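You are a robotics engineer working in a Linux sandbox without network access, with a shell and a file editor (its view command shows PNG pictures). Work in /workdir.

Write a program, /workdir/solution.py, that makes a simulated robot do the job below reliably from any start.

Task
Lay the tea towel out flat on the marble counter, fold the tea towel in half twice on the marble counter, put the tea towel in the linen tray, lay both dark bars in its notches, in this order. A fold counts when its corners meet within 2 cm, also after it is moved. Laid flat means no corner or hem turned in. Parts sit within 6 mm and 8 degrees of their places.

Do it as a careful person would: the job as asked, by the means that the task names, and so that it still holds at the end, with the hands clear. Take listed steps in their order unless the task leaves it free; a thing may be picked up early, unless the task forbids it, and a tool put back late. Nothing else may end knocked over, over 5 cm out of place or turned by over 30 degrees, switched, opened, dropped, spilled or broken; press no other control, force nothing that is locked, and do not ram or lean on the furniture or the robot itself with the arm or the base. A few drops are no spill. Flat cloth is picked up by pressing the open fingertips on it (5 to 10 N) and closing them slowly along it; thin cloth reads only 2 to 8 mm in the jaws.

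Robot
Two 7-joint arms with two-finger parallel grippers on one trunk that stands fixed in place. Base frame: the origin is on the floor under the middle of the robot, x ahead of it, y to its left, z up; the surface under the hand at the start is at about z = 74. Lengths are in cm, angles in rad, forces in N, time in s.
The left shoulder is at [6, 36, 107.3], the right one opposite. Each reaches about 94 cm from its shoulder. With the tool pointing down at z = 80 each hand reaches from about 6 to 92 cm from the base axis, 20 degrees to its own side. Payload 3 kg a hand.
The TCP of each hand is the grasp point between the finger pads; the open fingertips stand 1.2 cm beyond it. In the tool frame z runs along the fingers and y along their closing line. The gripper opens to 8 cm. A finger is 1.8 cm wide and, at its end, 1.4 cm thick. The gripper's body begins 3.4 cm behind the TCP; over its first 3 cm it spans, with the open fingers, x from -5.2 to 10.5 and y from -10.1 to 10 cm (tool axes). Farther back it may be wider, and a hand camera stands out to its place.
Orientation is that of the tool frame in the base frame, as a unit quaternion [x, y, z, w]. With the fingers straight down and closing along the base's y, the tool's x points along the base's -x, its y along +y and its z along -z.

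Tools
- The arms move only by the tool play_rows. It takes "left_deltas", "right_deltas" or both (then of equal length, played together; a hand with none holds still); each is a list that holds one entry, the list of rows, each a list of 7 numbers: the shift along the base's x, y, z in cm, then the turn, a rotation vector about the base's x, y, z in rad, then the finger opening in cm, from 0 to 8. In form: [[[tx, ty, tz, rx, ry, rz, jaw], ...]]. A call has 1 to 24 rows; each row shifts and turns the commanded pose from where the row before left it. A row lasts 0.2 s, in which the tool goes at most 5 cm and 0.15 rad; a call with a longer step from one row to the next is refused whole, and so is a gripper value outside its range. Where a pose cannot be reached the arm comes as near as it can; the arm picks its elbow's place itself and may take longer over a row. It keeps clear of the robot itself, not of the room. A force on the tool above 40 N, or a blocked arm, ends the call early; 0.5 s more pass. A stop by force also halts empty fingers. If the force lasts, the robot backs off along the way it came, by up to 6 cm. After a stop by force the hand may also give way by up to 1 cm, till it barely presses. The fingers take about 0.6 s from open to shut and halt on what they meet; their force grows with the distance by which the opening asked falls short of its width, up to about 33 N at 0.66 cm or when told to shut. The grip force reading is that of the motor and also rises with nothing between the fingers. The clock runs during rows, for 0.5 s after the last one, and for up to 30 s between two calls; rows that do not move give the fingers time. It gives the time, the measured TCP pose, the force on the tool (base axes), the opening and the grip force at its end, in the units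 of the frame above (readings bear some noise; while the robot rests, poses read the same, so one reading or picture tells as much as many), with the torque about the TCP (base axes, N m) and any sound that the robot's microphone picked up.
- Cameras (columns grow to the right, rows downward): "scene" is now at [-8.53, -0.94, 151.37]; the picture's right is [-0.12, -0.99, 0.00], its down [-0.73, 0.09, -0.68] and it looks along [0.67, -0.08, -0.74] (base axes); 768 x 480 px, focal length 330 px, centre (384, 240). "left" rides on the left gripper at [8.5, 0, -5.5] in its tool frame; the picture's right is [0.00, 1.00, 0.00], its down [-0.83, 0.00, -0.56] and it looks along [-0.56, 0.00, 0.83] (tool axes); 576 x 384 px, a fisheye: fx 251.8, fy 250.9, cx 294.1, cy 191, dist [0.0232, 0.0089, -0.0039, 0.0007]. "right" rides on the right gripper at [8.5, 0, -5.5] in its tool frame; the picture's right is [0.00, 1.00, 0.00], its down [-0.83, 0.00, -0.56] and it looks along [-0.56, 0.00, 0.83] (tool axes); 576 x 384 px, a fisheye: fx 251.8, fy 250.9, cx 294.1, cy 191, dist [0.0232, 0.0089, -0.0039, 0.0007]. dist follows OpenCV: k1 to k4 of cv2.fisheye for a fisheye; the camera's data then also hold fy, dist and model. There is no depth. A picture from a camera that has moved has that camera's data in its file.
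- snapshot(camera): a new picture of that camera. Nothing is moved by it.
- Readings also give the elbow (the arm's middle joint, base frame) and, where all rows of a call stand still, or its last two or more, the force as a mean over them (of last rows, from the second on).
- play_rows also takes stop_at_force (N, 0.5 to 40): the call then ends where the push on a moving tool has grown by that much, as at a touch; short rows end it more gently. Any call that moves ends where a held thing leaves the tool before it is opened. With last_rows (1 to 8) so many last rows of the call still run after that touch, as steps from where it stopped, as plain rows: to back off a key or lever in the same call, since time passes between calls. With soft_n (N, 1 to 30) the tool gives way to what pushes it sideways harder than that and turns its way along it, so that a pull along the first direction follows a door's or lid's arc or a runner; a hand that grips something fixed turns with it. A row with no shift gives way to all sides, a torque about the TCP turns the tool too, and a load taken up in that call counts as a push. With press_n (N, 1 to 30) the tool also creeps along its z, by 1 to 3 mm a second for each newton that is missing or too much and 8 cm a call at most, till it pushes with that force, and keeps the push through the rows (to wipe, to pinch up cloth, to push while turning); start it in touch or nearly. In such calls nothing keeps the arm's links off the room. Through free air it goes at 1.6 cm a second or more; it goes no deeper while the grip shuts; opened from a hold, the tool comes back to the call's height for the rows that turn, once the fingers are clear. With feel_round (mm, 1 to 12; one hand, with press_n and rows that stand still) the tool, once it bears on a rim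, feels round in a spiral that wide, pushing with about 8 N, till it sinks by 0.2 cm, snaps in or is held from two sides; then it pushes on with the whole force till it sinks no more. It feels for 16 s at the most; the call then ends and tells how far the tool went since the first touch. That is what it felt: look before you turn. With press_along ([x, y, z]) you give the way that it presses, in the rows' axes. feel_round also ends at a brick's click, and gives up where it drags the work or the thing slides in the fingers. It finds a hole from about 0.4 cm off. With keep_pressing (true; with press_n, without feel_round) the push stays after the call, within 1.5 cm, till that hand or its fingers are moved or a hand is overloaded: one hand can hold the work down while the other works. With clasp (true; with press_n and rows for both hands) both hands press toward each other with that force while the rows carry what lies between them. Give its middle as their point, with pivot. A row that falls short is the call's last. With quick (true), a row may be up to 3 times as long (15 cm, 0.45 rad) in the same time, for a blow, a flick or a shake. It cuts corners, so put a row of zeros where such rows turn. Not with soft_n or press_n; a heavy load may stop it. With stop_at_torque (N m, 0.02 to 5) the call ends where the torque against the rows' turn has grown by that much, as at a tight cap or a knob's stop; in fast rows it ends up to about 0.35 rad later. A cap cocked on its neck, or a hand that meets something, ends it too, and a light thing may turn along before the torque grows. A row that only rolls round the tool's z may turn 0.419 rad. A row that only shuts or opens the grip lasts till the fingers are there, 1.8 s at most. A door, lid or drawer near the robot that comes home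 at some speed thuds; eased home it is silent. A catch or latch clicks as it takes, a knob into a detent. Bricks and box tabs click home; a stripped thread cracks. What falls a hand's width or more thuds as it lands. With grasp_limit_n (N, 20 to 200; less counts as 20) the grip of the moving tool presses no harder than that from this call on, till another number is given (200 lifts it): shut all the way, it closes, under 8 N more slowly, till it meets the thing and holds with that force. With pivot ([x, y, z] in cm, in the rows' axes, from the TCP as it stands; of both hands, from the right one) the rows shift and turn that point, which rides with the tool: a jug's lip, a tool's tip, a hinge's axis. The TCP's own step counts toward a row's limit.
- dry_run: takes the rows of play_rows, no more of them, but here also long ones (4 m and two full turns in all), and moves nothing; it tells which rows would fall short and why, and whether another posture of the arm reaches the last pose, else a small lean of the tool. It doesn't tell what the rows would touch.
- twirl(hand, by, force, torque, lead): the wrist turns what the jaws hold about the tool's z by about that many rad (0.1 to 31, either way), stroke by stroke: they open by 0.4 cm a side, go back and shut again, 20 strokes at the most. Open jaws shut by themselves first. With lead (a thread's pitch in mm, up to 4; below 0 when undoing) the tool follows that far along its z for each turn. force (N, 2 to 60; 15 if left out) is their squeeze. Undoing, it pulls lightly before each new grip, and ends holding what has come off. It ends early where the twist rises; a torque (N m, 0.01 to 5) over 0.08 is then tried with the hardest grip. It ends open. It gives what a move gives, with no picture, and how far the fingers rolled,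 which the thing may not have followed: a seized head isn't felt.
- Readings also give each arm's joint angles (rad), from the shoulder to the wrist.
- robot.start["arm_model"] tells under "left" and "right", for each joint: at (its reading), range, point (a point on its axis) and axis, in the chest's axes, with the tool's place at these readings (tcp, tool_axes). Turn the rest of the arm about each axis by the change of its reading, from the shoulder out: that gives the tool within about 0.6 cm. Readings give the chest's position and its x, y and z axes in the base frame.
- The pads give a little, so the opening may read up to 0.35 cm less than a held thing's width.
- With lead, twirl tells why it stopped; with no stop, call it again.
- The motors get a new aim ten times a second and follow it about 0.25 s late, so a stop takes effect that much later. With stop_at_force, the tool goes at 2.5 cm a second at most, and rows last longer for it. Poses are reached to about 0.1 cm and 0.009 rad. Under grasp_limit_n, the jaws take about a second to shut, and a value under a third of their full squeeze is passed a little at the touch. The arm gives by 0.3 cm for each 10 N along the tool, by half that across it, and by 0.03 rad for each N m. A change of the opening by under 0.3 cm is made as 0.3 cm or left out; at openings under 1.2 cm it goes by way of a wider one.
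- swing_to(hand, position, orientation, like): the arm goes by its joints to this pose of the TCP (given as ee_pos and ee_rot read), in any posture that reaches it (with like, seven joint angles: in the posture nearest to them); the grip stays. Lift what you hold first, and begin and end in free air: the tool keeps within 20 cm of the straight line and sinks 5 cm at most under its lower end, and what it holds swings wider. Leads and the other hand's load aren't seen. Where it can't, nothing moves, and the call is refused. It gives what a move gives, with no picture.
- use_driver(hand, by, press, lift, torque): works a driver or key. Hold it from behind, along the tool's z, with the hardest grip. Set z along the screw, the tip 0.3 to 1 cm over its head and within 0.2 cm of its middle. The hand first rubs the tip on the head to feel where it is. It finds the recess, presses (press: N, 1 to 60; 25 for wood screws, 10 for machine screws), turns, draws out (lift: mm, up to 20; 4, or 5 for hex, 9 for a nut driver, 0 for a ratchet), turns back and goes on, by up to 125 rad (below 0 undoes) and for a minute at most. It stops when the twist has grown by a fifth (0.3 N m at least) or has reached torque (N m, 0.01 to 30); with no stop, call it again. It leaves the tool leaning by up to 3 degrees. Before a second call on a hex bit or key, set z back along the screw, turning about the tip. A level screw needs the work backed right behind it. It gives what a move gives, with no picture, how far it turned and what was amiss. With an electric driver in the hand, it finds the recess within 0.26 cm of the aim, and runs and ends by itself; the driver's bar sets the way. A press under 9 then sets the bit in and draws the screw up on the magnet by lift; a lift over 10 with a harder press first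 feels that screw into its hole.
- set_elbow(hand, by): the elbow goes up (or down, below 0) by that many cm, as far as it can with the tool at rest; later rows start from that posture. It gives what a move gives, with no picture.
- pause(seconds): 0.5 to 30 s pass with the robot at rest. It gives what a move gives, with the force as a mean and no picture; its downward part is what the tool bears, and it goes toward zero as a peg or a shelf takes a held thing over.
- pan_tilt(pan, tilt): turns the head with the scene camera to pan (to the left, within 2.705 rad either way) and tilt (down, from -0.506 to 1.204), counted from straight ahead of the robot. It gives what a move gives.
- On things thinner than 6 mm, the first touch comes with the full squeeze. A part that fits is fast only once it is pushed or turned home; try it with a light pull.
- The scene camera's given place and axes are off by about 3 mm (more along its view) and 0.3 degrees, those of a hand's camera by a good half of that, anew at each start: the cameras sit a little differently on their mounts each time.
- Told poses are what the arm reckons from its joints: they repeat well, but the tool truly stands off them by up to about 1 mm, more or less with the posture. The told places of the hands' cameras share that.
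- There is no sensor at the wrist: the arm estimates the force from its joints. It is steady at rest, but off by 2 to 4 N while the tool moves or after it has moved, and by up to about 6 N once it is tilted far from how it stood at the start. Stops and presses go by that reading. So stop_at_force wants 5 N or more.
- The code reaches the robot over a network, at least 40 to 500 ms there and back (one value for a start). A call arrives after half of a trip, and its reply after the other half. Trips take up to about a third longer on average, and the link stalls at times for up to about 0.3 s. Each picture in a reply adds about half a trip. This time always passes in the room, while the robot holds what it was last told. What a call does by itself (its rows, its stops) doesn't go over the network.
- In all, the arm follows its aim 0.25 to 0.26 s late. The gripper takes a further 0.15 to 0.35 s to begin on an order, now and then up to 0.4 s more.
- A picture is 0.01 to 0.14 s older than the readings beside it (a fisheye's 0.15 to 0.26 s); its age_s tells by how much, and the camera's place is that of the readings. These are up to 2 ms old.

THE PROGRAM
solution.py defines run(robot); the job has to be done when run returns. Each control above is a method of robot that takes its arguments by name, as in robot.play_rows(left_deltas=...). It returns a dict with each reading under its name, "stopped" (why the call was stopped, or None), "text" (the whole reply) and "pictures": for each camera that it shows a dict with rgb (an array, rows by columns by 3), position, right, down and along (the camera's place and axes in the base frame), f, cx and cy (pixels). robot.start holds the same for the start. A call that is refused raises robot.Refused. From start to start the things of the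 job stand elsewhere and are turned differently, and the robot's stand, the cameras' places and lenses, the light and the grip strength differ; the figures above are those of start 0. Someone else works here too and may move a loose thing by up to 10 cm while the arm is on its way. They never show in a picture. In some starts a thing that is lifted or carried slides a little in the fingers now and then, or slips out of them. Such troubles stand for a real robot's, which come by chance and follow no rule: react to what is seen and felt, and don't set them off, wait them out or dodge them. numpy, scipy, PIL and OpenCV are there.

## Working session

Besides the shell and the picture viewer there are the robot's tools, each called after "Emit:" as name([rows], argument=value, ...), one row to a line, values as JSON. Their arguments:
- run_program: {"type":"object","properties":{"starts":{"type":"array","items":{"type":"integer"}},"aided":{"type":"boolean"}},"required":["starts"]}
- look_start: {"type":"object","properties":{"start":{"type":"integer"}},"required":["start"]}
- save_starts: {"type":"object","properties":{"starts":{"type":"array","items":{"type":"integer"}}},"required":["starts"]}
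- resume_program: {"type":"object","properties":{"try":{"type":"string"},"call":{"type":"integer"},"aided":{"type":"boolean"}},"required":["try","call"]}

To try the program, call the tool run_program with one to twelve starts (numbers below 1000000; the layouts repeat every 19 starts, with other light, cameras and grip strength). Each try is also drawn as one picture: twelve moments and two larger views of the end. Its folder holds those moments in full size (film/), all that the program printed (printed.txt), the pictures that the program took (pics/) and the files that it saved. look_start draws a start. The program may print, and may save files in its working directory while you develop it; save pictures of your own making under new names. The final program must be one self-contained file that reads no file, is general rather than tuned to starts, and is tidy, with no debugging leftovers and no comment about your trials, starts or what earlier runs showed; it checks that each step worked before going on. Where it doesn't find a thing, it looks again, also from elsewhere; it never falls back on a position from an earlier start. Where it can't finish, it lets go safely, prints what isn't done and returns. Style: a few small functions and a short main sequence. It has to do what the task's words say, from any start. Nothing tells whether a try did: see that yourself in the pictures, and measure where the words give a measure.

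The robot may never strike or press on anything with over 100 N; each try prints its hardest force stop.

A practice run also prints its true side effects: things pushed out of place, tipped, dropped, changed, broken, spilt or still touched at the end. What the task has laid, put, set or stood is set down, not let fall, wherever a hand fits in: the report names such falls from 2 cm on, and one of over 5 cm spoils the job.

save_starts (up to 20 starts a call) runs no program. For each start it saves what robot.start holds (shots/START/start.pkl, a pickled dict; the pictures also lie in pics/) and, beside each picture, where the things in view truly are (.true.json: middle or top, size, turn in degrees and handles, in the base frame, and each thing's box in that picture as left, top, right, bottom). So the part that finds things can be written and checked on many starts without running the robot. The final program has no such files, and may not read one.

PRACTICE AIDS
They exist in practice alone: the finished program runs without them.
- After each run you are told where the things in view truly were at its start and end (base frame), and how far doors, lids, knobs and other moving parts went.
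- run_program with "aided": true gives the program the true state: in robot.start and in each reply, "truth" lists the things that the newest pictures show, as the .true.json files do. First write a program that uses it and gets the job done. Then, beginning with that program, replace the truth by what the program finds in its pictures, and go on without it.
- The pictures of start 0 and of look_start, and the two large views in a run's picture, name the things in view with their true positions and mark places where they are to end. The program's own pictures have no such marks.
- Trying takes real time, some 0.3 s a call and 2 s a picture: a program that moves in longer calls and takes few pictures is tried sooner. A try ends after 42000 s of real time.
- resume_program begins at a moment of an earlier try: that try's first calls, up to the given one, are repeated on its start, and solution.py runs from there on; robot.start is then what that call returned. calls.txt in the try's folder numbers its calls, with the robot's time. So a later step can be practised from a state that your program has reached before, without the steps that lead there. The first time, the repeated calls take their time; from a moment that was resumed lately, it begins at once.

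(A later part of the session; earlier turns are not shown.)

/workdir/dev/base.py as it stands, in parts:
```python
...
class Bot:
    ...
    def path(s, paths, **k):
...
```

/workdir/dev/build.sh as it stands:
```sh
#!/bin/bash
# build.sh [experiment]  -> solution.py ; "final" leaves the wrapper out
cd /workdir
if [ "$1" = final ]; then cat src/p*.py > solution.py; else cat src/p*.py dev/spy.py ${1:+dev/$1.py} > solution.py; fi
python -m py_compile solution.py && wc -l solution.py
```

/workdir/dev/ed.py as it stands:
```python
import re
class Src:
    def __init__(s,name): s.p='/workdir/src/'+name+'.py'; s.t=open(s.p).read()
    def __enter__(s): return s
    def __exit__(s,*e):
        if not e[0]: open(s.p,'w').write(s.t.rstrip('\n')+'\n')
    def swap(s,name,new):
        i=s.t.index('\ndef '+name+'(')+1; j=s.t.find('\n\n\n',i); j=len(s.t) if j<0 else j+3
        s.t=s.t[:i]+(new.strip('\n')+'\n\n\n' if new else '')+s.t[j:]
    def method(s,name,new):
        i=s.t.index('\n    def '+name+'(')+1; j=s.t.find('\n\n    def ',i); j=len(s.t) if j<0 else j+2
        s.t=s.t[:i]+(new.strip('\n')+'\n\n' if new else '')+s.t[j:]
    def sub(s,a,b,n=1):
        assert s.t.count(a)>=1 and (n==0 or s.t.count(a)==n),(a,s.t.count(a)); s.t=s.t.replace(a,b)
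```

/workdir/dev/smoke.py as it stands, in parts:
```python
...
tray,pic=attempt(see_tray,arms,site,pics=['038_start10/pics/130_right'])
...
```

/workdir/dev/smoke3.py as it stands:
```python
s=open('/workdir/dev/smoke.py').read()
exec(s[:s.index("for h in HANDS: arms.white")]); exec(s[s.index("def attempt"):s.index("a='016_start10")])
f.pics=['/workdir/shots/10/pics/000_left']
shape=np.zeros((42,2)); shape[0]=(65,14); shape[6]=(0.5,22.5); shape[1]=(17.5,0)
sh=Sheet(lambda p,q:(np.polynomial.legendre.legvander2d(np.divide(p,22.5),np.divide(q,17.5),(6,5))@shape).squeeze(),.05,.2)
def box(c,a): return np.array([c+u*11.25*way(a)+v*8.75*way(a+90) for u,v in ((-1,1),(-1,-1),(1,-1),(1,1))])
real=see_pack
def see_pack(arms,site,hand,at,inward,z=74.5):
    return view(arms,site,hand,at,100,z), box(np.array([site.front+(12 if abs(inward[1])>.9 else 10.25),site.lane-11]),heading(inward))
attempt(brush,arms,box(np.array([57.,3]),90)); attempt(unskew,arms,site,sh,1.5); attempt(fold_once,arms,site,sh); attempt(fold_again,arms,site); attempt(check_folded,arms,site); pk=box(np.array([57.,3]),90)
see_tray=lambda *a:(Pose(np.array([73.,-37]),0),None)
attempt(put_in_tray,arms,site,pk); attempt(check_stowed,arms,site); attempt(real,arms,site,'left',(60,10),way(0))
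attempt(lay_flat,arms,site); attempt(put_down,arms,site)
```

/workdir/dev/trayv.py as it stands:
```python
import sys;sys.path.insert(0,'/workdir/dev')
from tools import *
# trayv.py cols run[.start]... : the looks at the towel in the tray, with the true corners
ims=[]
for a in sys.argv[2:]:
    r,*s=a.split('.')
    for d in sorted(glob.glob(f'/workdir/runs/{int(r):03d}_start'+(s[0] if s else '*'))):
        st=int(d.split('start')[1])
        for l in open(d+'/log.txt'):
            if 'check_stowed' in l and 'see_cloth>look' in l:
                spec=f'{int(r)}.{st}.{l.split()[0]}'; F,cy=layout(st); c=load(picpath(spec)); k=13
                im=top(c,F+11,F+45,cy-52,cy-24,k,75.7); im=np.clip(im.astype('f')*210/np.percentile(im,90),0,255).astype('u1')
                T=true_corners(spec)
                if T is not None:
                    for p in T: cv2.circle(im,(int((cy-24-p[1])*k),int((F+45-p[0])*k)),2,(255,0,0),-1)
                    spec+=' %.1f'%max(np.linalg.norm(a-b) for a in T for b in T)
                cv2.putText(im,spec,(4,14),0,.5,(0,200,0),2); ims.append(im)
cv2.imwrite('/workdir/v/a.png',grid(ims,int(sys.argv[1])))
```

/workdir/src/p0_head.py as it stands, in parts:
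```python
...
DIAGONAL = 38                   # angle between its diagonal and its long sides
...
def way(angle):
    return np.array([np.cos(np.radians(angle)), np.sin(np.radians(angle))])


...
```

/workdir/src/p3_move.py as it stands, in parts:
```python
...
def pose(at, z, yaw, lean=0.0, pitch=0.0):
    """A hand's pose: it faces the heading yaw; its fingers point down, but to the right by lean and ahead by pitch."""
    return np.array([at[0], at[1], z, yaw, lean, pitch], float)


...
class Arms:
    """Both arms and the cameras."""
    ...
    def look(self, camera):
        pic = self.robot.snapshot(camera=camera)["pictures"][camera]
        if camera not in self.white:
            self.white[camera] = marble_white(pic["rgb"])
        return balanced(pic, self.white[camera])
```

```bash
cd /workdir; cat src/p2_things.py src/p6_bars.py; cat dev/spy.py
```

```text
Counter = namedtuple("Counter", "front left")
Pose = namedtuple("Pose", "at angle")


def commonest(values, within=0.7):
    """The value round which most of the values gather."""
    values = np.asarray(values)
    close = np.abs(values[:, None] - values) < within
    return float(np.median(values[close[close.sum(1).argmax()]]))


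def find_counter(pic):
    """The front and left edges of the marble."""
    plan = Plan(pic, (20, -80), (100, 80), TOP, res=4)
    pale = (np.abs(plan.red) < 0.13) & (np.abs(plan.yellow) < 0.1) & (plan.light > -0.85) & plan.seen
    towel = (plan.red > 0.1) & (plan.yellow < 0.2) & (plan.light + plan.red > -0.6)
    marble = largest(plan.opened(plan.closed(pale | towel, 0.8), 4))
    if marble.sum() < 1200 * plan.res ** 2:
        return None
    front = commonest(plan.x[marble.argmax(0), 0][marble.any(0)])
    rows = marble.any(1) & (plan.x[:, 0] < front + 30)
    return Counter(front, commonest(plan.y[0, -1 - marble[:, ::-1].argmax(1)][rows]))


def find_card(pics, counter):
    """Points along the foot of the printed card at the back, from the plane in which two views of its print agree."""
    across, up = np.meshgrid(np.arange(-40, 40, 0.7), np.arange(0, 18, 0.7))

    def card(s):
        foot = np.array([s[0], counter.left - 45]) + across[..., None] * way(90 + s[1])
        return np.dstack([foot + (up * np.sin(np.radians(s[2])))[..., None] * way(s[1]),
                          TOP + up * np.cos(np.radians(s[2]))])

    def prints(s):
        views = [colours({**pic, "log": pic["log"][:250]}, card(s)) for pic in pics]
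        return [np.clip(-red - yellow - 0.2, 0, 0.4) * views[0][3] * views[1][3] for _, red, yellow, _ in views]

    def discord(s):
        a, b = prints(s)
        return -(a * b).sum() / np.sqrt((a * a).sum() * (b * b).sum() + 1)

    guess = min(product(counter.front + np.arange(28, 56, 1.5), range(-24, 25, 6), (10, 25)), key=discord)
    best = minimize(discord, guess, method="Nelder-Mead", options={"initial_simplex": guess + np.eye(4, 3) * (1, 4, 6)})
    if best.fun > -0.6:
        return []
    printed = across[np.minimum(*prints(best.x)) > 0.1]
    return card(best.x)[0, (across[0] > printed.min() - 5) & (across[0] < printed.max() + 5), :2]


def ramp(value, zero, one):
    return np.clip((value - zero) / (one - zero), 0, 1)


def like_tray(light, red, yellow):
    return ramp(yellow, 0.03, 0.25) * ramp(red, -0.1, 0.05)


def like_bar(light, red, yellow):
    return ramp(red, 0.04, 0.16) * ramp(red, 0.6, 0.45) * ramp(red - yellow, -0.02, 0.04) * ramp(light + red, -0.15, -0.3)


def outside(points, oblong, size):
    """How far points lie outside an oblong of the given pose and size."""
    return np.maximum(*[np.abs((points - oblong.at) @ way(oblong.angle + 90 * k)) - size[k] / 2 for k in (0, 1)])


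Box = namedtuple("Box", "size bottom end_top side_top likeness")
TRAY_BOX = Box(TRAY, TOP, END_WALL, RIM, like_tray)


def bar_box(bottom):
    return Box(BAR, bottom, bottom + BAR[1], bottom + BAR[1], like_bar)


def fit_box(pic, box, rough):
    """The exact pose of an oblong thing, from its outline against the background, or None."""
    along, out = np.meshgrid(np.linspace(-0.4, 0.4, 31), np.arange(-0.55, 0.6, 0.1))
    camera = [(pic["position"][:2] - rough.at) @ way(rough.angle + turn) for turn in (0, 90)]
    strips = []
    for axis, sign in product((0, 1), (-1, 1)):
        z = box.bottom if sign * camera[axis] > box.size[axis] / 2 else (box.end_top, box.side_top)[axis]
        level = [sign * (box.size[axis] / 2 + out), along * box.size[1 - axis]]
        strips.append(np.dstack([level[axis], level[1 - axis], np.full_like(out, z)]))
    spots, inside = np.vstack(strips), np.vstack([0.5 - 0.5 * np.tanh(out / 0.15)] * 4)

    def misfit(s):
        points = spots @ Rotation.from_euler("z", s[2], degrees=True).as_matrix().T + [s[0], s[1], 0]
        return np.abs(box.likeness(*colours(pic, points)[:3]) - inside).mean()

    steps = np.arange(-1.6, 1.7, 0.4)
    guess = min((np.r_[rough.at, rough.angle] + d for d in product(steps, steps, (-2, 0, 2))), key=misfit)
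    best = minimize(misfit, guess, method="Nelder-Mead", options={"initial_simplex": guess + np.eye(4, 3) * (.3, .3, 1)})
    return Pose(best.x[:2], best.x[2]) if best.fun < 0.3 else None


def find_boxes(pic, counter, box):
    """The poses of all oblong things of one kind on the right of the counter, the clearest first."""
    plan = Plan(pic, (counter.front - 4, counter.left - 125), (counter.front + 60, counter.left - 35),
                (box.bottom + box.side_top) / 2, res=3)
    alike = (box.likeness(plan.light, plan.red, plan.yellow) * plan.seen * (plan.x > counter.front + 0.2)).astype("f")
    offsets = np.moveaxis(np.mgrid[-20:20.01:1 / plan.res, -20:20.01:1 / plan.res], 0, -1)
    angles, scores = np.arange(-45, 135, 3), []
    for out in (outside(offsets, Pose(0, angle), box.size) for angle in angles):
        core, flank = np.abs(out + 0.8) < 0.7, np.abs(out - 1) < 0.4
        scores.append(cv2.filter2D(alike, -1, (core / core.sum() - 0.6 * flank / flank.sum()).astype("f")))
    score, poses = np.max(scores, 0), []
    while score.max() > 0.5:
        i, j = np.unravel_index(score.argmax(), score.shape)
        rough = Pose(np.array([plan.x[i, j], plan.y[i, j]]), angles[np.argmax([s[i, j] for s in scores])])
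        score[outside(np.dstack([plan.x, plan.y]), rough, np.add(box.size, (8, 0))) < 1] = 0
        poses.append(fit_box(pic, box, rough))
    return [found for found in poses if found]


def notch_lines(tray):
    """The poses that bars have in the far and in the near pair of notches."""
    return [Pose(tray.at + end * NOTCH * way(tray.angle), tray.angle + 90) for end in (1, -1)]


def profile(pic, line, along, z, aside=0.0):
    """Brightness, redness and yellowness along a level line."""
    across = np.multiply.outer(aside + np.linspace(-0.35, 0.35, 5), way(line.angle + 90))
    level = line.at + np.multiply.outer(along, way(line.angle)) + across[:, None]
    return np.mean(colours(pic, np.dstack([level, np.full(level.shape[:2], z)]))[:3], 1)


def bar_lies_in(pic, line):
    light, red, yellow = profile(pic, line, np.arange(-7, 7, 0.1), NOTCH_FLOOR + BAR[1], 0.3)
    return np.mean((yellow > 0.15) & (red > yellow - 0.1) & (light < -0.55)) > 0.6


def bar_shift(pic, line):
    """How far the middle of a bar in its notches lies from the middle between the tray's walls."""
    along = np.arange(-17, 17, 0.05)

    def middle(inside, length):
        steps = np.gradient(ndimage.gaussian_filter1d(inside, 3))
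        score = np.where(np.abs(along - along[:, None] - length) < 0.8, steps[:, None] - steps, 0)
        return along[list(np.unravel_index(score.argmax(), score.shape))].mean()

    seen = profile(pic, line, along, NOTCH_FLOOR + BAR[1])
    light, red, _ = seen - np.median(seen[:, np.abs(along) < 7], 1, keepdims=True)
    walls = sum(profile(pic, line, along, RIM, aside)[1:].sum(0) for aside in (-2.5, 2.5))
    return middle(-np.minimum(np.hypot(light, 2 * red), 0.8), BAR[0]) - middle(np.minimum(walls, 1.2), TRAY[1])


# ---------------------------------------------------------------- the bars

def over_bar(bar, z):
    return pose(bar.at, z, bar.angle)


def take_bar(arms, bar, bottom):
    """Look at a bar again from close by, grip it by its middle and lift it; give where it lay."""
    arms.jaw["right"] = 3.1
    if bottom == TOP:
        arms.move(right=[pose(bar.at + 4 * way(bar.angle - 90), 88, bar.angle - 90)])
        bar = fit_box(arms.look("right"), bar_box(bottom), bar)
        if not bar:
            raise Trouble("the bar is no longer where it was")
    spot = over_bar(bar, bottom + GRIP_HEIGHT)
    arms.move(right=[raised(spot, 86), raised(spot, max(79.5, spot[2] + 3))])
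    if arms.feel(10, right=[spot]) and arms.at("right")[2] > spot[2] + 0.6:
        raise Trouble("something is in the fingers' way")
    arms.grip(0, "right")
    if abs(arms.opening("right") - BAR[1]) > 0.4:
        raise Trouble("the grip missed the bar")
    arms.move(step=2.5, right=[raised(spot, spot[2] + 6)])
    return bar


def seat_bar(arms, line):
    """Lower the held bar into a pair of notches, feeling for them where it comes down on the rim."""
    seated, clear = NOTCH_FLOOR + GRIP_HEIGHT, RIM + GRIP_HEIGHT + 1.2
    wiggle = [[*way(line.angle + 90) * 0.15 * x, 0, 0, 0, 0.02 * turn, 0]
              for x, turn in ((1, 0), (-2, 0), (1, 0), (0, 1), (0, -1), (0, -1), (0, 1))]
    for miss in (0, 0.35, -0.35, 0.7, -0.7, 0):
        spot = over_bar(line._replace(at=line.at + miss * way(line.angle - 90)), clear)
        height = max(clear, arms.at("right")[2])
        arms.move(step=3, right=[arms.here("right", height), raised(spot, height), spot])
        if not arms.feel(6, right=[raised(spot, seated - 0.8)]):
            break
        if arms.at("right")[2] > seated + 0.35:
            arms.press(5, right=wiggle)
        if arms.at("right")[2] < seated + 0.35:
            return
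    raise Trouble("the bar does not find the notches")


def move_bar(arms, bar, bottom, line):
    """Bring a bar into a pair of notches, or else set it back down."""
    try:
        bar = take_bar(arms, bar, bottom)
        seat_bar(arms, line)
    except Trouble as trouble:
        print("Laying a bar again:", trouble)
        if arms.holds("right"):
            with suppress(Trouble):
                arms.move(step=3, right=[arms.here("right", 82), over_bar(bar, 82)])
                arms.feel(6, right=[over_bar(bar, bottom + GRIP_HEIGHT - 0.5)])
    arms.release(3.1, "right")


def fetch_bar(arms, site, pic, tray, line):
    """Bring a bar that lies in no notch toward the given ones: one that fell into the tray, or the nearest loose one."""
    filled = [notches for notches in notch_lines(tray) if bar_lies_in(pic, notches)]
    for bar in find_boxes(pic, site, bar_box(NOTCH_FLOOR)):
        if outside(bar.at, tray, TRAY) < 0 and all(np.linalg.norm(bar.at - notches.at) > 3 for notches in filled):
            return move_bar(arms, bar, NOTCH_FLOOR - 0.3, line)
    loose = [bar for bar in find_boxes(pic, site, bar_box(TOP)) if outside(bar.at, tray, TRAY) > 0
             and all(abs((bar.at - notches.at) @ way(tray.angle)) > 5 for notches in filled)]
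    if not loose:
        raise Trouble("a bar does not show")
    bar, *others = sorted(loose, key=lambda bar: bar.at[0])
    if outside(bar.at, tray, TRAY) < 3.9 or any(outside(bar.at, other, BAR) < 3 for other in others):
        return arms.stroke(5, 8, right=[pose(bar.at + (0, y), TOUCH + BAR[1], bar.angle - 90) for y in (0, 19)])
    return move_bar(arms, bar, TOP, line)


def sits_well(arms, line):
    """Look at a bar in its notches from close by, and shift it if it is off their middle."""
    arms.move(right=[pose(line.at + 3 * way(line.angle - 90), 90, line.angle - 90)])
    shift = bar_shift(arms.look("right"), line)
    if abs(shift) > 1.3:
        shift *= 0.65  # one end has sunk into the tray, which makes the shift look larger
    if abs(shift) > 0.45:
        move_bar(arms, line._replace(at=line.at + shift * way(line.angle)), NOTCH_FLOOR, line)
    return abs(shift) <= 0.45


def lay_bars(arms, site):
    """Lay a bar in each pair of notches, looking after each one."""
    for done in range(2 * ROUNDS):
        tray, pic = see_tray(arms, site, done)
        empty = [line for line in notch_lines(tray) if not bar_lies_in(pic, line)]
        try:
            if empty:
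                fetch_bar(arms, site, pic, tray, empty[0])
            elif all(sits_well(arms, line) for line in notch_lines(tray)):
                return
        except Trouble as trouble:
            print("Looking at the bars again:", trouble)
    raise Trouble("the bars are not both in their notches")


def run(robot):
    arms = Arms(robot)
    try:
        site = survey(arms)
        stow_towel(arms, site)
        lay_bars(arms, site)
        print("The towel lies folded in the tray, under both bars.")
    except Trouble as trouble:
        print("Not done:", trouble)
        with suppress(Trouble):
            arms.release(4, *HANDS)


# ---- dev wrapper
import builtins, os, sys, traceback, json
START = int(os.getcwd().split("start")[-1]) if "start" in os.getcwd() else 0
def log(*a):
    with open("log.txt", "a") as f: builtins.print(*a, file=f)
def print(*a):
    log("**", *a)
R = lambda v, n=1: str(np.round(np.asarray(v, float), n).tolist()).replace(", ", ",")
class Spy:
    def __init__(s, robot): s.r = robot; s.start = robot.start; s.Refused = robot.Refused; s.n = 0; s.seen = {}; s.truth = robot.start.get("truth")
    def __getattr__(s, name):
        def f(**k):
            r = getattr(s.r, name)(**k); s.n += 1
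            who = ">".join(fr.name for fr in traceback.extract_stack()[:-1] if fr.filename == f.__code__.co_filename and fr.name not in ("run", "_run", "play", "trial", "stow_towel", "g", "pinch_corners", "<listcomp>", "<dictcomp>", "<module>"))
            line = f"{s.n} [{r.get('t', 0):.0f}] {who}"
            if name == "snapshot": line += " " + k["camera"]
            else:
                for h in HANDS:
                    if h + "_deltas" in k: line += f" {h[0].upper()}{R(r[h + '_ee_pos'])} F{np.round(r[h + '_force']).astype(int).tolist()} o{r[h + '_opening']}".replace(", ", ",")
                for h in HANDS:
                    if h + "_deltas" in k or k.get("hand") == h: line += f" J{h[0]}{R(r[h + '_joint angles'])}"
                if r.get("stopped"): line += " STOP " + r["stopped"][:70]
                short = [x for x in r.get("text", "").split("\n") if " short" in x or "reach" in x]
                if short: line += " SHORT " + " ".join(short)[:400]
            s.truth = r.get("truth") or s.truth
            new = {}
            for t in r.get("truth") or []:
                if t["name"] == "tea towel": new["T"] = f"{t['own_corners']} {t['lies_open']} {t['top_z']}".replace(", ", ",")
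                if t["name"] == "linen tray" and "centre" in t: new["Y"] = R(t["centre"] + [t["yaw"]])
                if t["name"] == "dark bar": new["B"] = (new.get("B", "") + " " + R(t["centre"] + [t["yaw"], t["tilt"]])).strip()
            for key, v in new.items():
                if v != s.seen.get(key): line += f"\n      {key} " + v
                s.seen[key] = v
            log(line)
            return r
        return f
_find = find_corners
def find_corners(cloth, limit=0.2):
    cs = _find(cloth, 0.14)
    log("   corners", [(np.round(c.at, 1).tolist(), round(heading(c.long)), round(heading(c.short)), round(float(c.misfit), 3)) for c in cs[:6]])
    return [c for c in cs if c.misfit < limit]
def spied(name, show, only=lambda caller: True):
    inner = globals()[name]
    def g(*a, **k):
        r = inner(*a, **k)
        if only(sys._getframe(1).f_code.co_name): log("   " + name, show(r, *a))
        return r
    globals()[name] = g
P = lambda p: p and R(np.r_[p.at, p.angle], 2)
spied("in_order", lambda q, *a: f"{R(q)} sides {R(sides(q))}")
spied("find_boxes", lambda r, pic, c, box: f"{box.size} {box.bottom} " + " ".join(map(P, r)))
spied("fit_box", lambda r, *a: P(r), lambda caller: caller != "find_boxes")
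spied("bar_shift", lambda r, *a: r and round(r, 2))
spied("lies_on_top", lambda r, *a: r)
spied("survey", lambda r, *a: R(r))
spied("fit_sheet", lambda r, *a: f"U {unevenness(r):.2f} skew {skew(r):.2f} std {r.misfit:.3f} flaw {r.flaw:.2f} tips {R(8.49 - np.linalg.norm(sheet_corners(r) - sheet_corners(r, 6), axis=1))} sides {R(sides(sheet_corners(r)))} quad {R(sheet_corners(r))}")
_run = globals().get("run")
def run(robot):
    try: (globals().get("trial") or _run)(Spy(robot))
    except Exception:
        log("** " + traceback.format_exc()[-400:].replace("\n", " "))
spied("fit_pack", lambda r, *a: f"std {r.misfit:.3f} flaw {r.flaw:.2f}")
```

```bash
cd /workdir; python dev/pq.py 67; python dev/trayv.py 4 67
```

```text
s242
   sk0.75 far-near R(+0.2,+0.2,-0.2) L(+0.4,+0.3,-0.3) len45.4 0.22 0.24
     198 1.4/1.9 (+0.0,+0.1,+0.4) (-0.1,-0.1,+0.7) (+0.0,+0.0,+1.3) (+0.8,+1.0,+1.9) 0.032 [0.4,-0.3] [0.2,-0.1]
     224 2.0/2.6 (+0.1,+0.1,+1.2) (-0.0,-0.1,+1.3) (+0.5,+0.0,+2.3) (+1.9,-0.7,+2.9) 0.064
s243
   sk0.49 far-near R(+0.3,-0.2,+0.0) L(+0.2,-0.1,-0.1) len45.5 0.23 0.23
     81 1.1/1.3 (+0.1,-0.1,+0.2) (-0.1,+0.1,+0.2) (+0.1,-0.5,+0.8) (-0.2,+0.6,+1.2) 0.034 [-0.0,0.3] [-0.4,-0.4]
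     107 1.1/1.2 (-0.2,-0.1,+1.2) (+0.1,+0.1,+1.3) (-0.6,-0.6,+1.7) (+0.5,-0.6,+1.9) 0.087
s244
   sk0.87 far-near R(-0.1,+0.0,-0.1) L(+0.4,-0.1,+0.0) len45.4 0.21 0.24
     79 0.8/1.0 (+0.0,+0.0,+0.5) (+0.0,+0.0,+0.7) (+0.0,-0.2,+1.1) (+0.3,+0.5,+1.3) 0.030 [0.2,0.1] [-0.1,-0.3]
s245
   sk0.14 far-near R(+0.1,-0.5,+0.0) L(+0.4,-0.1,-0.1) len45.3 0.25 0.25
     84 1.0/1.7 (+0.1,-0.2,+0.1) (-0.1,+0.2,+0.1) (-0.4,+0.1,+1.2) (-0.2,+0.8,+1.5) 0.034 [0.1,0.4] [-0.4,-0.4]
     110 1.3/1.7 (-0.1,+0.1,+0.9) (+0.1,-0.1,+1.1) (+0.2,-0.2,+1.8) (+1.1,-0.4,+2.0) 0.076
s246
   sk0.67 far-near R(+0.2,+0.0,-0.2) L(+0.4,-0.1,+0.0) len45.5 0.21 0.22
     79 0.8/1.3 (+0.1,+0.0,+0.1) (-0.2,+0.0,+0.2) (-0.1,-0.2,+1.1) (+0.1,+0.6,+1.2) 0.031 [0.4,-0.1] [-0.4,-0.1]
     105 1.3/1.7 (-0.1,+0.0,+0.9) (+0.1,-0.1,+1.1) (+0.0,-0.8,+1.7) (+0.9,-0.9,+2.0) 0.099
s247
   sk0.17 far-near R(+0.0,-0.2,-0.2) L(+0.3,-0.3,-0.3) len45.3 0.22 0.22
     95 1.6/1.7 (+0.0,-0.1,+0.1) (-0.1,+0.1,+0.2) (+0.4,-1.2,+0.8) (-0.1,+0.3,+1.3) 0.034 [0.3,0.7] [-0.7,-0.5]
     121 1.6/1.8 (-0.2,+0.1,+0.9) (+0.1,-0.1,+1.1) (-0.6,-0.9,+1.9) (+0.9,-0.4,+2.2) 0.070
s248
   sk0.46 far-near R(-0.1,-0.3,-0.3) L(+0.1,+0.1,-0.9) len45.2 0.22 0.26
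     96 0.7/1.6 (+0.0,-0.0,+0.1) (+0.0,+0.0,+0.3) (-0.3,-0.5,+0.7) (-0.1,+0.2,+1.7) 0.033 [0.1,-0.4] [-0.0,-0.2]
     122 1.1/2.1 (-0.1,+0.1,+0.9) (+0.1,-0.1,+1.1) (+0.1,-0.3,+2.1) (+0.8,-0.5,+2.7) 0.053
s249
s250
   sk0.62 far-near R(-0.2,-0.3,-0.2) L(+0.3,-0.1,-0.1) len45.5 0.2 0.2
     79 1.7/1.9 (+0.0,-0.1,+0.1) (+0.0,+0.1,+0.3) (+0.6,-0.3,+1.2) (-0.1,+1.3,+1.4) 0.031 [-0.0,0.9] [-0.5,0.2]
     105 2.0/2.2 (-0.2,+0.1,+0.9) (+0.2,-0.1,+1.1) (-0.1,-1.2,+1.7) (+1.6,-0.6,+1.9) 0.108
s251
   sk0.64 far-near R(-0.3,-0.2,-0.4) L(+0.3,-0.1,-0.2) len45.5 0.22 0.22
     79 1.1/1.5 (-0.1,-0.0,+0.1) (+0.0,+0.1,+0.4) (+0.2,-0.4,+1.2) (-0.1,+0.7,+1.4) 0.029 [0.0,0.5] [-0.6,-0.5]
     105 1.4/1.8 (-0.0,+0.1,+0.9) (+0.1,-0.1,+1.2) (-0.0,-0.6,+1.8) (+1.3,-0.2,+2.1) 0.077
s252
   sk0.48 far-near R(+0.0,-0.3,-0.2) L(+0.1,-0.4,-0.3) len45.5 0.23 0.23
     79 2.5/2.6 (+0.1,-0.2,+0.2) (-0.1,+0.2,+0.2) (+1.3,-2.0,+0.9) (+0.3,-0.2,+1.4) 0.034 [0.7,1.1] [-0.6,-0.3]
     105 2.1/2.2 (-0.1,+0.1,+0.9) (+0.1,-0.1,+1.3) (-1.0,-1.8,+1.6) (+0.8,-0.8,+2.1) 0.061
s253
   sk0.24 far-near R(+1.4,+0.5,-0.8) L(-0.1,+0.1,-0.2) len45.3 0.22 0.25
     136 1.8/2.6 (+0.7,+0.2,+0.4) (-0.7,-0.2,+1.0) (-0.9,+1.1,+1.8) (-1.0,+0.9,+2.2) 0.038 [0.1,0.9] [0.1,0.3]
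     162 1.7/2.4 (+0.5,-0.7,+1.3) (-0.5,+0.7,+2.1) (+1.0,+0.7,+3.0) (+1.1,+0.7,+3.2) 0.068
```

View /workdir/v/a.png

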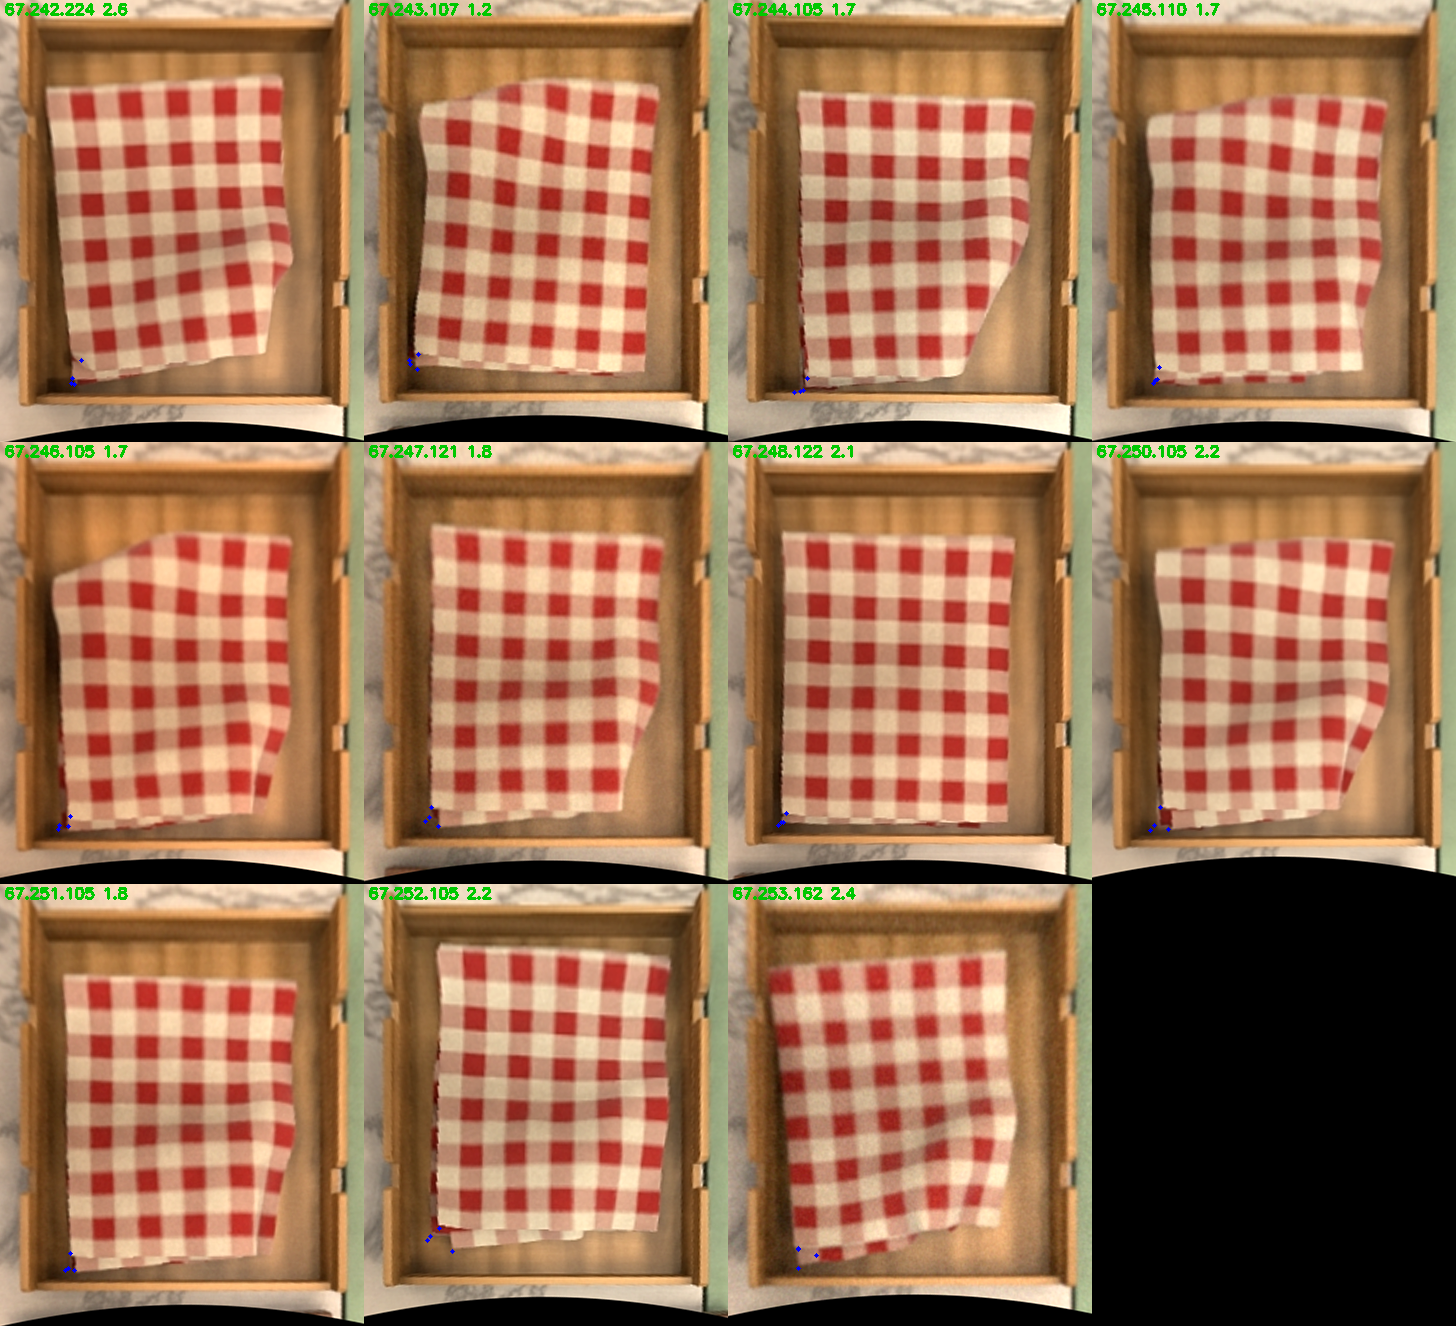

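```bash
cd /workdir; python dev/cq.py 67 244 246 250 243 251; python dev/story.py 67 90 244 246 250 248
```

```text
start243 50.5
   91 take_corners>m o7.99 (-3.8,+0.5,-0.4) (-3.8,+0.2,-0.4) (-4.3,+0.0,+0.2) (-3.6,+0.9,+0.7) 
   92 take_corners>m o7.99 (-3.7,+0.5,-0.7) (-3.7,+0.2,-0.8) (-4.1,+0.0,-0.4) (-3.6,+0.9,+0.4) 
   93 take_corners   o1.42 (-3.6,+0.5,+1.9) (-3.5,+0.2,+1.7) (-3.8,-0.1,+2.4) (-3.1,+0.8,+2.6) 
   94 take_corners>g o0.46 (-3.4,+0.5,+2.2) (-3.4,+0.2,+2.1) (-3.7,-0.2,+2.6) (-3.1,+0.8,+2.5) 
   95 take_corners>m o0.46 (-0.1,+0.5,+2.2) (-0.2,+0.1,+2.2) (+0.1,-0.2,+2.6) (+0.3,+0.7,+1.9) 
   96 move           o0.46 (-0.6,+0.6,+2.2) (-0.9,+0.3,+2.0) (-1.1,-0.1,+2.4) (-0.2,+0.5,+2.1) 
   100 move           o0.46 (+0.0,+1.0,+2.2) (-0.4,+0.6,+2.1) (-0.5,+0.2,+2.6) (+0.3,+0.7,+2.0) 
   101 feel           o0.46 (-0.3,+1.0,+2.0) (-0.6,+0.7,+1.9) (-0.8,+0.3,+2.4) (+0.1,+0.8,+1.9) 
   102 release>grip>s o4.06 (-0.7,+2.3,+0.0) (-0.9,+2.0,-0.1) (-0.8,+1.2,+0.6) (-0.2,+1.5,+0.2) 
start244 45.5
   89 take_corners>m o8.01 (-4.0,-0.3,-1.7) (-4.0,-0.4,-1.5) (-4.6,-0.5,-0.3) (-4.0,-0.3,+0.1) 
   90 take_corners>m o8.01 (-4.0,-0.3,-1.8) (-3.9,-0.4,-1.6) (-4.4,-0.5,-0.9) (-3.9,-0.3,-0.1) 
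   91 take_corners   o1.44 (-4.3,-0.7,+1.5) (-4.3,-0.6,+1.7) (-4.4,-0.8,+2.1) (-3.7,-0.6,+2.2) 
   92 take_corners>g o0.45 (-4.2,-0.5,+1.4) (-4.2,-0.5,+1.9) (-4.2,-0.8,+2.5) (-3.4,-0.6,+2.7) 
   93 take_corners>m o0.45 (-1.0,-0.5,+2.6) (-0.7,-0.7,+2.7) (-0.3,-0.8,+2.9) (+0.4,-0.7,+2.2) 
   94 move           o0.45 (-1.5,+0.4,+2.2) (-1.4,+0.1,+2.4) (-1.3,-0.5,+2.6) (-0.7,-0.8,+2.0) 
   98 move           o0.45 (-1.5,+0.8,+2.2) (-1.4,+0.4,+2.5) (-1.5,+0.1,+2.6) (-0.8,-0.5,+2.2) 
   99 feel           o0.45 (-1.7,+0.9,+2.0) (-1.6,+0.5,+2.4) (-1.6,+0.1,+2.6) (-0.9,-0.3,+2.2) 
   100 release>grip>s o4.03 (-2.6,+0.8,+0.5) (-2.5,+0.6,+0.5) (-2.2,+0.1,+0.7) (-1.6,+0.1,+0.3) 
start246 45.2
   89 take_corners>m o7.95 (-3.4,-1.1,-2.1) (-3.8,-0.9,-1.6) (-4.4,-1.1,-0.3) (-3.7,-0.7,+0.1) 
   90 take_corners>m o7.95 (-3.3,-1.0,-2.2) (-3.7,-0.8,-1.8) (-4.3,-1.0,-0.9) (-3.7,-0.6,-0.1) 
   91 take_corners   o1.38 (-4.0,-0.9,+0.8) (-4.2,-0.7,+1.7) (-4.1,-1.0,+2.4) (-3.4,-0.6,+2.4) 
   92 take_corners>g o0.43 (-3.8,-0.9,+1.5) (-4.0,-0.6,+2.0) (-4.1,-1.0,+2.3) (-3.2,-0.6,+2.6) 
   93 take_corners>m o0.42 (-0.9,-1.0,+2.4) (-0.6,-0.7,+2.7) (-0.5,-0.9,+2.8) (+0.4,-0.7,+2.2) 
   94 move           o0.42 (-1.7,-0.1,+2.1) (-1.3,-0.2,+2.5) (-1.4,-0.9,+2.6) (-0.6,-0.7,+2.2) 
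   98 move           o0.42 (-1.7,+0.3,+2.0) (-1.3,+0.3,+2.4) (-1.3,-0.5,+2.7) (-0.6,-0.4,+2.3) 
   99 feel           o0.42 (-1.9,+0.3,+1.8) (-1.5,+0.3,+2.4) (-1.5,-0.5,+2.7) (-0.8,-0.3,+2.3) 
   100 release>grip>s o4.02 (-2.5,+0.2,+0.4) (-2.2,+0.5,+0.5) (-2.1,-0.3,+0.7) (-1.3,-0.2,+0.5) 
start250 40.6
   89 take_corners>m o7.99 (-3.9,-0.8,-2.1) (-4.0,-0.7,-1.2) (-4.5,-1.4,+0.2) (-3.7,+0.2,+0.7) 
   90 take_corners>m o7.99 (-3.8,-0.8,-2.2) (-3.9,-0.7,-1.5) (-4.2,-1.4,-0.8) (-3.7,+0.2,+0.3) 
   91 take_corners   o1.36 (-4.3,-0.7,+1.0) (-4.2,-0.6,+1.7) (-4.1,-1.5,+2.2) (-3.2,+0.1,+2.5) 
   92 take_corners>g o0.44 (-4.1,-0.5,+1.2) (-4.1,-0.6,+2.1) (-4.0,-1.5,+2.2) (-3.2,+0.1,+2.4) 
   93 take_corners>m o0.41 (-1.1,-0.5,+2.4) (-0.3,-0.6,+2.8) (-0.2,-1.4,+2.7) (+0.5,+0.1,+2.0) 
   94 move           o0.41 (-1.3,+0.2,+2.4) (-0.8,-0.2,+2.8) (-1.3,-1.0,+2.6) (+0.3,-0.2,+2.0) 
   98 move           o0.41 (-1.7,+0.7,+1.9) (-1.2,+0.2,+2.6) (-1.7,-0.6,+2.4) (-0.1,+0.1,+2.1) 
   99 feel           o0.41 (-1.7,+0.8,+1.8) (-1.3,+0.4,+2.5) (-1.8,-0.4,+2.3) (-0.1,+0.3,+2.0) 
   100 release>grip>s o4.01 (-2.1,+0.8,+0.8) (-1.8,+0.9,+0.6) (-2.0,-0.2,+0.7) (-0.4,+0.8,+0.2) 
start251 40.2
   89 take_corners>m o7.96 (-3.4,-0.3,-1.7) (-3.6,-0.3,-0.8) (-4.1,-0.7,+0.1) (-3.5,+0.2,+0.6) 
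   91 take_corners   o1.37 (-3.6,-0.4,+1.6) (-3.6,-0.3,+1.8) (-3.8,-0.9,+2.2) (-3.2,+0.0,+2.4) 
   92 take_corners>g o0.43 (-3.4,-0.4,+2.0) (-3.4,-0.3,+2.2) (-3.7,-0.9,+2.4) (-3.1,+0.0,+2.5) 
   93 take_corners>m o0.43 (-0.1,-0.5,+2.2) (+0.0,-0.4,+2.3) (+0.1,-0.9,+2.4) (+0.6,+0.0,+1.8) 
   94 move           o0.43 (-0.4,-0.2,+2.1) (-0.2,-0.2,+2.2) (-0.6,-0.8,+2.2) (+0.4,-0.4,+1.7) 
   98 move           o0.43 (-0.8,+0.2,+2.0) (-0.6,+0.2,+2.2) (-1.1,-0.4,+2.3) (+0.1,-0.1,+1.9) 
   99 feel           o0.43 (-1.0,+0.2,+1.9) (-0.9,+0.2,+2.1) (-1.3,-0.4,+2.3) (-0.2,+0.0,+1.9) 
   100 release>grip>s o4.03 (-2.1,+0.6,+0.1) (-2.0,+0.5,+0.1) (-2.2,-0.1,+0.3) (-1.0,+0.3,+0.1) 
s244 [218] 19:Lc0(2,0.24) ~ 29tail:Rc2(1,0.21) △ 43:Rc1(2,0.28) LAY U0.63@54(0.99) U0.62@62(0.96) F1 67:L0.24R0.24 F2 pack79=1.0 STOW pack86=1.8 tray105=1.7 {towel is out of shape} {towel is not folded and in the tray, and no bar is laid}
s246 [249] 19:Lc0(2,0.22) ~ 29tail:Rc2(2,0.46) △ 43:Rc1(2,0.24) LAY U0.61@54(0.99) U0.55@62(0.97) F1 67:L0.21R0.48 F2 pack79=1.3 STOW pack86=2.3 tray105=1.7 {towel does not lie neatly in the tray} {towel is not folded and in the tray, and no bar is laid}
s248 [0] 19:Lc0(2,0.0) 23:Lc0(1,0.23) ~ 33tail:Rc2(3,0.31) △ 47:Rc1(2,0.24) LAY U2.53@58(0.94) SMOOTH U0.59@71(0.98) U0.60@79(0.98) F1 84:L0.22R0.28 F2 pack96=1.6 STOW pack103=2.5 tray122=2.1 BAR DRAG !140: the force on the tool !141: the force on the tool BAR !150: the held thing left t {stopped in row 3 (right hand): the held thing left the tool} BAR shift-0.08 shift0.08 {The towel lies folded in the tray, under both bars.}
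s250 [264] 19:Lc0(2,0.24) ~ 29tail:Rc2(4,0.51) △ 43:Rc1(2,0.27) LAY U0.53@54(0.98) U0.67@62(0.99) F1 67:L0.2R0.2 F2 pack79=1.9 STOW pack86=3.0 tray105=2.2 {towel does not lie neatly in the tray} {towel is not folded and in the tray, and no bar is laid}
```

```bash
cd /workdir; ls keep/067_start244/pics | tail -8; cat dev/rawv.py; python - <<'E'
import cv2, numpy as np, glob
T=[]
for s in (243,244,246,248,250,251):
    fs=sorted(glob.glob(f'keep/067_start{s}/pics/*_scene.png'))
    f=fs[-1]; n=int(f.split('/')[-1][:3])
    a=cv2.imread(f)
    import json
    r=[x for x in sorted(glob.glob(f'keep/067_start{s}/pics/*_right.png')) if int(x.split('/')[-1][:3])>n][0]
    b=cv2.imread(r)
    a=cv2.resize(a[100:340,440:700],None,fx=1.6,fy=1.6,interpolation=cv2.INTER_CUBIC)
    b=b[:, 140:440]
    t=np.hstack([a,b]); cv2.putText(t,str(s),(5,20),0,0.7,(0,255,0),2); T.append(t)
cv2.imwrite('v/a.png',np.vstack([np.hstack(T[i:i+2]) for i in (0,2,4)]))
E
```

```text
123_scene.json
123_scene.png
124_right.json
124_right.png
131_right.json
131_right.png
133_right.json
133_right.png
import sys;sys.path.insert(0,'/workdir/dev')
from tools import *
# rawv.py cols scale spec... : raw pictures
k=float(sys.argv[2]); ims=[]
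for spec in sys.argv[3:]:
    c=load(picpath(spec)); im=c['rgb'][...,::-1].copy(); T=true_corners(spec)
    if T is not None:
        for i,p in enumerate(proj(c,T)): cv2.circle(im,tuple(int(v) for v in p),2,[(255,0,0),(0,160,0),(0,0,0),(255,0,255)][i],-1)
    if 'dist' not in c and T is not None:
        u,v=proj(c,T.mean(0)+(8,8,0)).astype(int); im=cv2.resize(im[max(v-96,0):v+96,max(u-144,0):u+144],None,fx=2,fy=2,interpolation=cv2.INTER_CUBIC)
    im=cv2.resize(im,None,fx=k,fy=k,interpolation=cv2.INTER_AREA); cv2.putText(im,spec,(4,14),0,.5,(0,200,0),2); ims.append(im)
cv2.imwrite('/workdir/v/a.png',grid(ims,int(sys.argv[1])))
```

View /workdir/v/a.png

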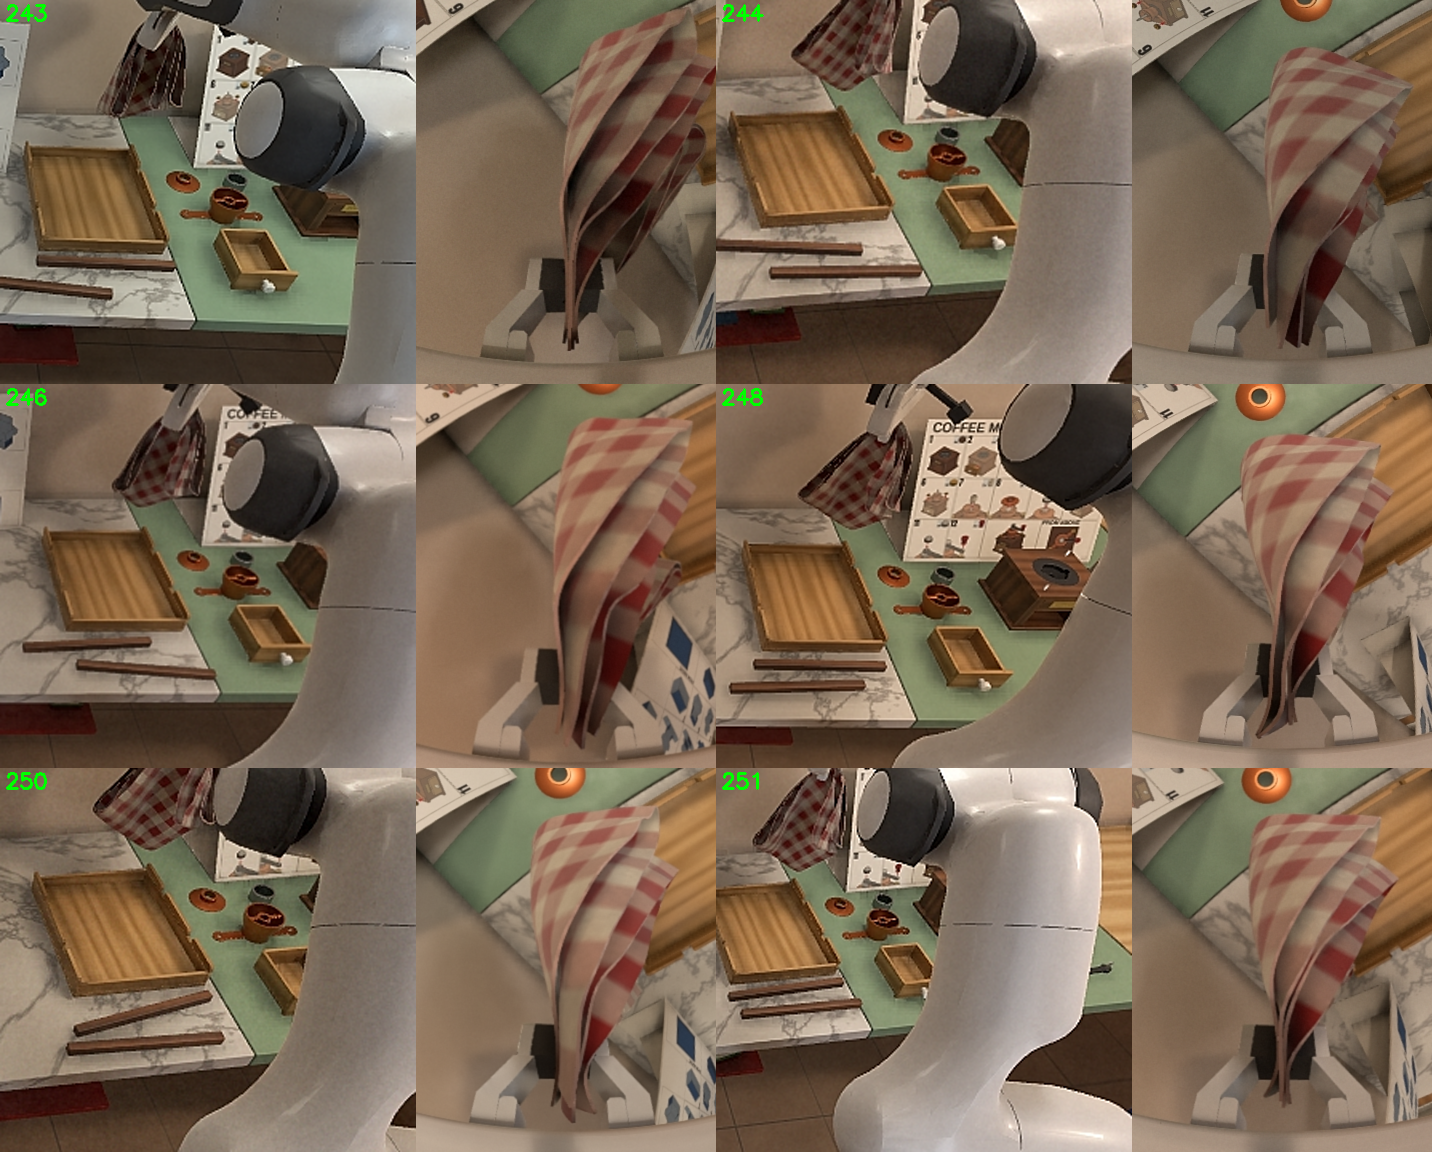

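```bash
cd /workdir; cat dev/f8.py; cat dev/pq.py; python - <<'E'
import sys; sys.path.insert(0,'dev')
from ed import Src
with Src('p5_fold') as s:
    s.sub('''    toward = tray.angle - DIAGONAL
    at = lambda distance, z, lean=0: pose(tray.at + (distance - 14.5) * way(toward), z, toward + 90, lean)
''','''    toward = tray.angle + DIAGONAL
    at = lambda distance, z, lean=0: pose(tray.at + (distance - 14.5) * way(toward), z, toward - 90, -lean)
''')
E
cat > dev/i3.py <<'E'
TRIES, ROUNDS = 1, 8
SKEW = 1.0
LANDING = ((27.5, 105.5), (27, 102), (25, 99.5), (17.5, 93), (11, 85), (8, 82, 15), (5.3, 79.4, 20))
_rest = Arms.rest
def rest(self, s):
    _rest(self, s)
    if sys._getframe(1).f_code.co_name == "put_in_tray": self.look("scene")
Arms.rest = rest
def lay_bars(arms, site): pass
E
dev/build.sh i3; python dev/smoke3.py 2>&1 | tail -3; grep -h "fit_sheet" runs/067_*/log.txt | awk '{print $3, $5}' | tr '\n' ';'
```

```text
TRIES, ROUNDS = 1, 8
import sys,re,glob,numpy as np
f=lambda v:'('+','.join(f'{x:+.1f}' for x in v)+')'
for run in sys.argv[1:]:
  for d in sorted(glob.glob(f'runs/{int(run):03d}_start*'),key=lambda s:int(s.split('start')[1])):
    T=None; who=last=''; out=d[9:].replace('start','s'); sk=''; o=''
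    for l in open(d+'/log.txt'):
        if l[0].isdigit():
            last,who=who,l.split()[2]; n=l.split()[0]
            if 'fold_again' in who and 'fold_again' not in last:
                i=np.argsort(T[:,1]); A,B=S[:,0].argsort()[:2],S[:,0].argsort()[2:]
                nl,nr=A[np.argsort(-S[A,1])]; fl,fr=B[np.argsort(-S[B,1])]
                out+=f'\n   sk{sk} far-near R{f(T[fr]-T[nr])} L{f(T[fl]-T[nl])} len{T[[nl,fl],1].mean()-T[[nr,fr],1].mean():.1f} {o}'
            if 'fold_once' in who and 'fold_once' not in last: S=T
            if 'fold_once' in who: o=' '.join(re.findall(r' o([\d.]+)',l)) or o
        if l.startswith('      T'): T=np.array(eval(l.split()[1]))
        if l.startswith('   fit_sheet'): sk=l.split()[4]
        if l.startswith('   fit_pack'):
            D=T[:,None]-T; ref=np.r_[T[[nr,fr],:2].mean(0),74]
            out+=f"\n     {n} {np.linalg.norm(D[...,:2],axis=2).max():.1f}/{np.linalg.norm(D,axis=2).max():.1f} "+' '.join(f(T[k]-ref) for k in (fr,nr,nl,fl))+' '+l.split()[2]
        if l.startswith('   pack'): out+=' '+l[8:].strip()
    print(out)
1354 solution.py
see_pack Trouble the towel is out of shape
lay_flat ok None
put_down ok None
7.25 -2.10;5.87 -3.73;5.88 -3.73;5.73 -3.55;1.11 -1.22;0.80 -1.08;0.89 0.75;0.55 -1.27;0.86 0.49;0.63 -1.56;0.62 0.87;0.67 -1.57;0.69 0.14;0.61 -1.30;0.55 0.67;0.64 -0.84;0.64 -0.30;0.63 -0.15;0.64 0.17;2.53 -0.49;0.59 -0.85;0.60 0.46;2.64 1.89;2.05 1.53;2.40 1.84;2.04 1.68;2.54 1.87;0.53 -0.89;0.67 0.62;0.52 -0.81;0.53 0.64;0.80 -1.03;0.53 0.48;0.71 0.24;
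```

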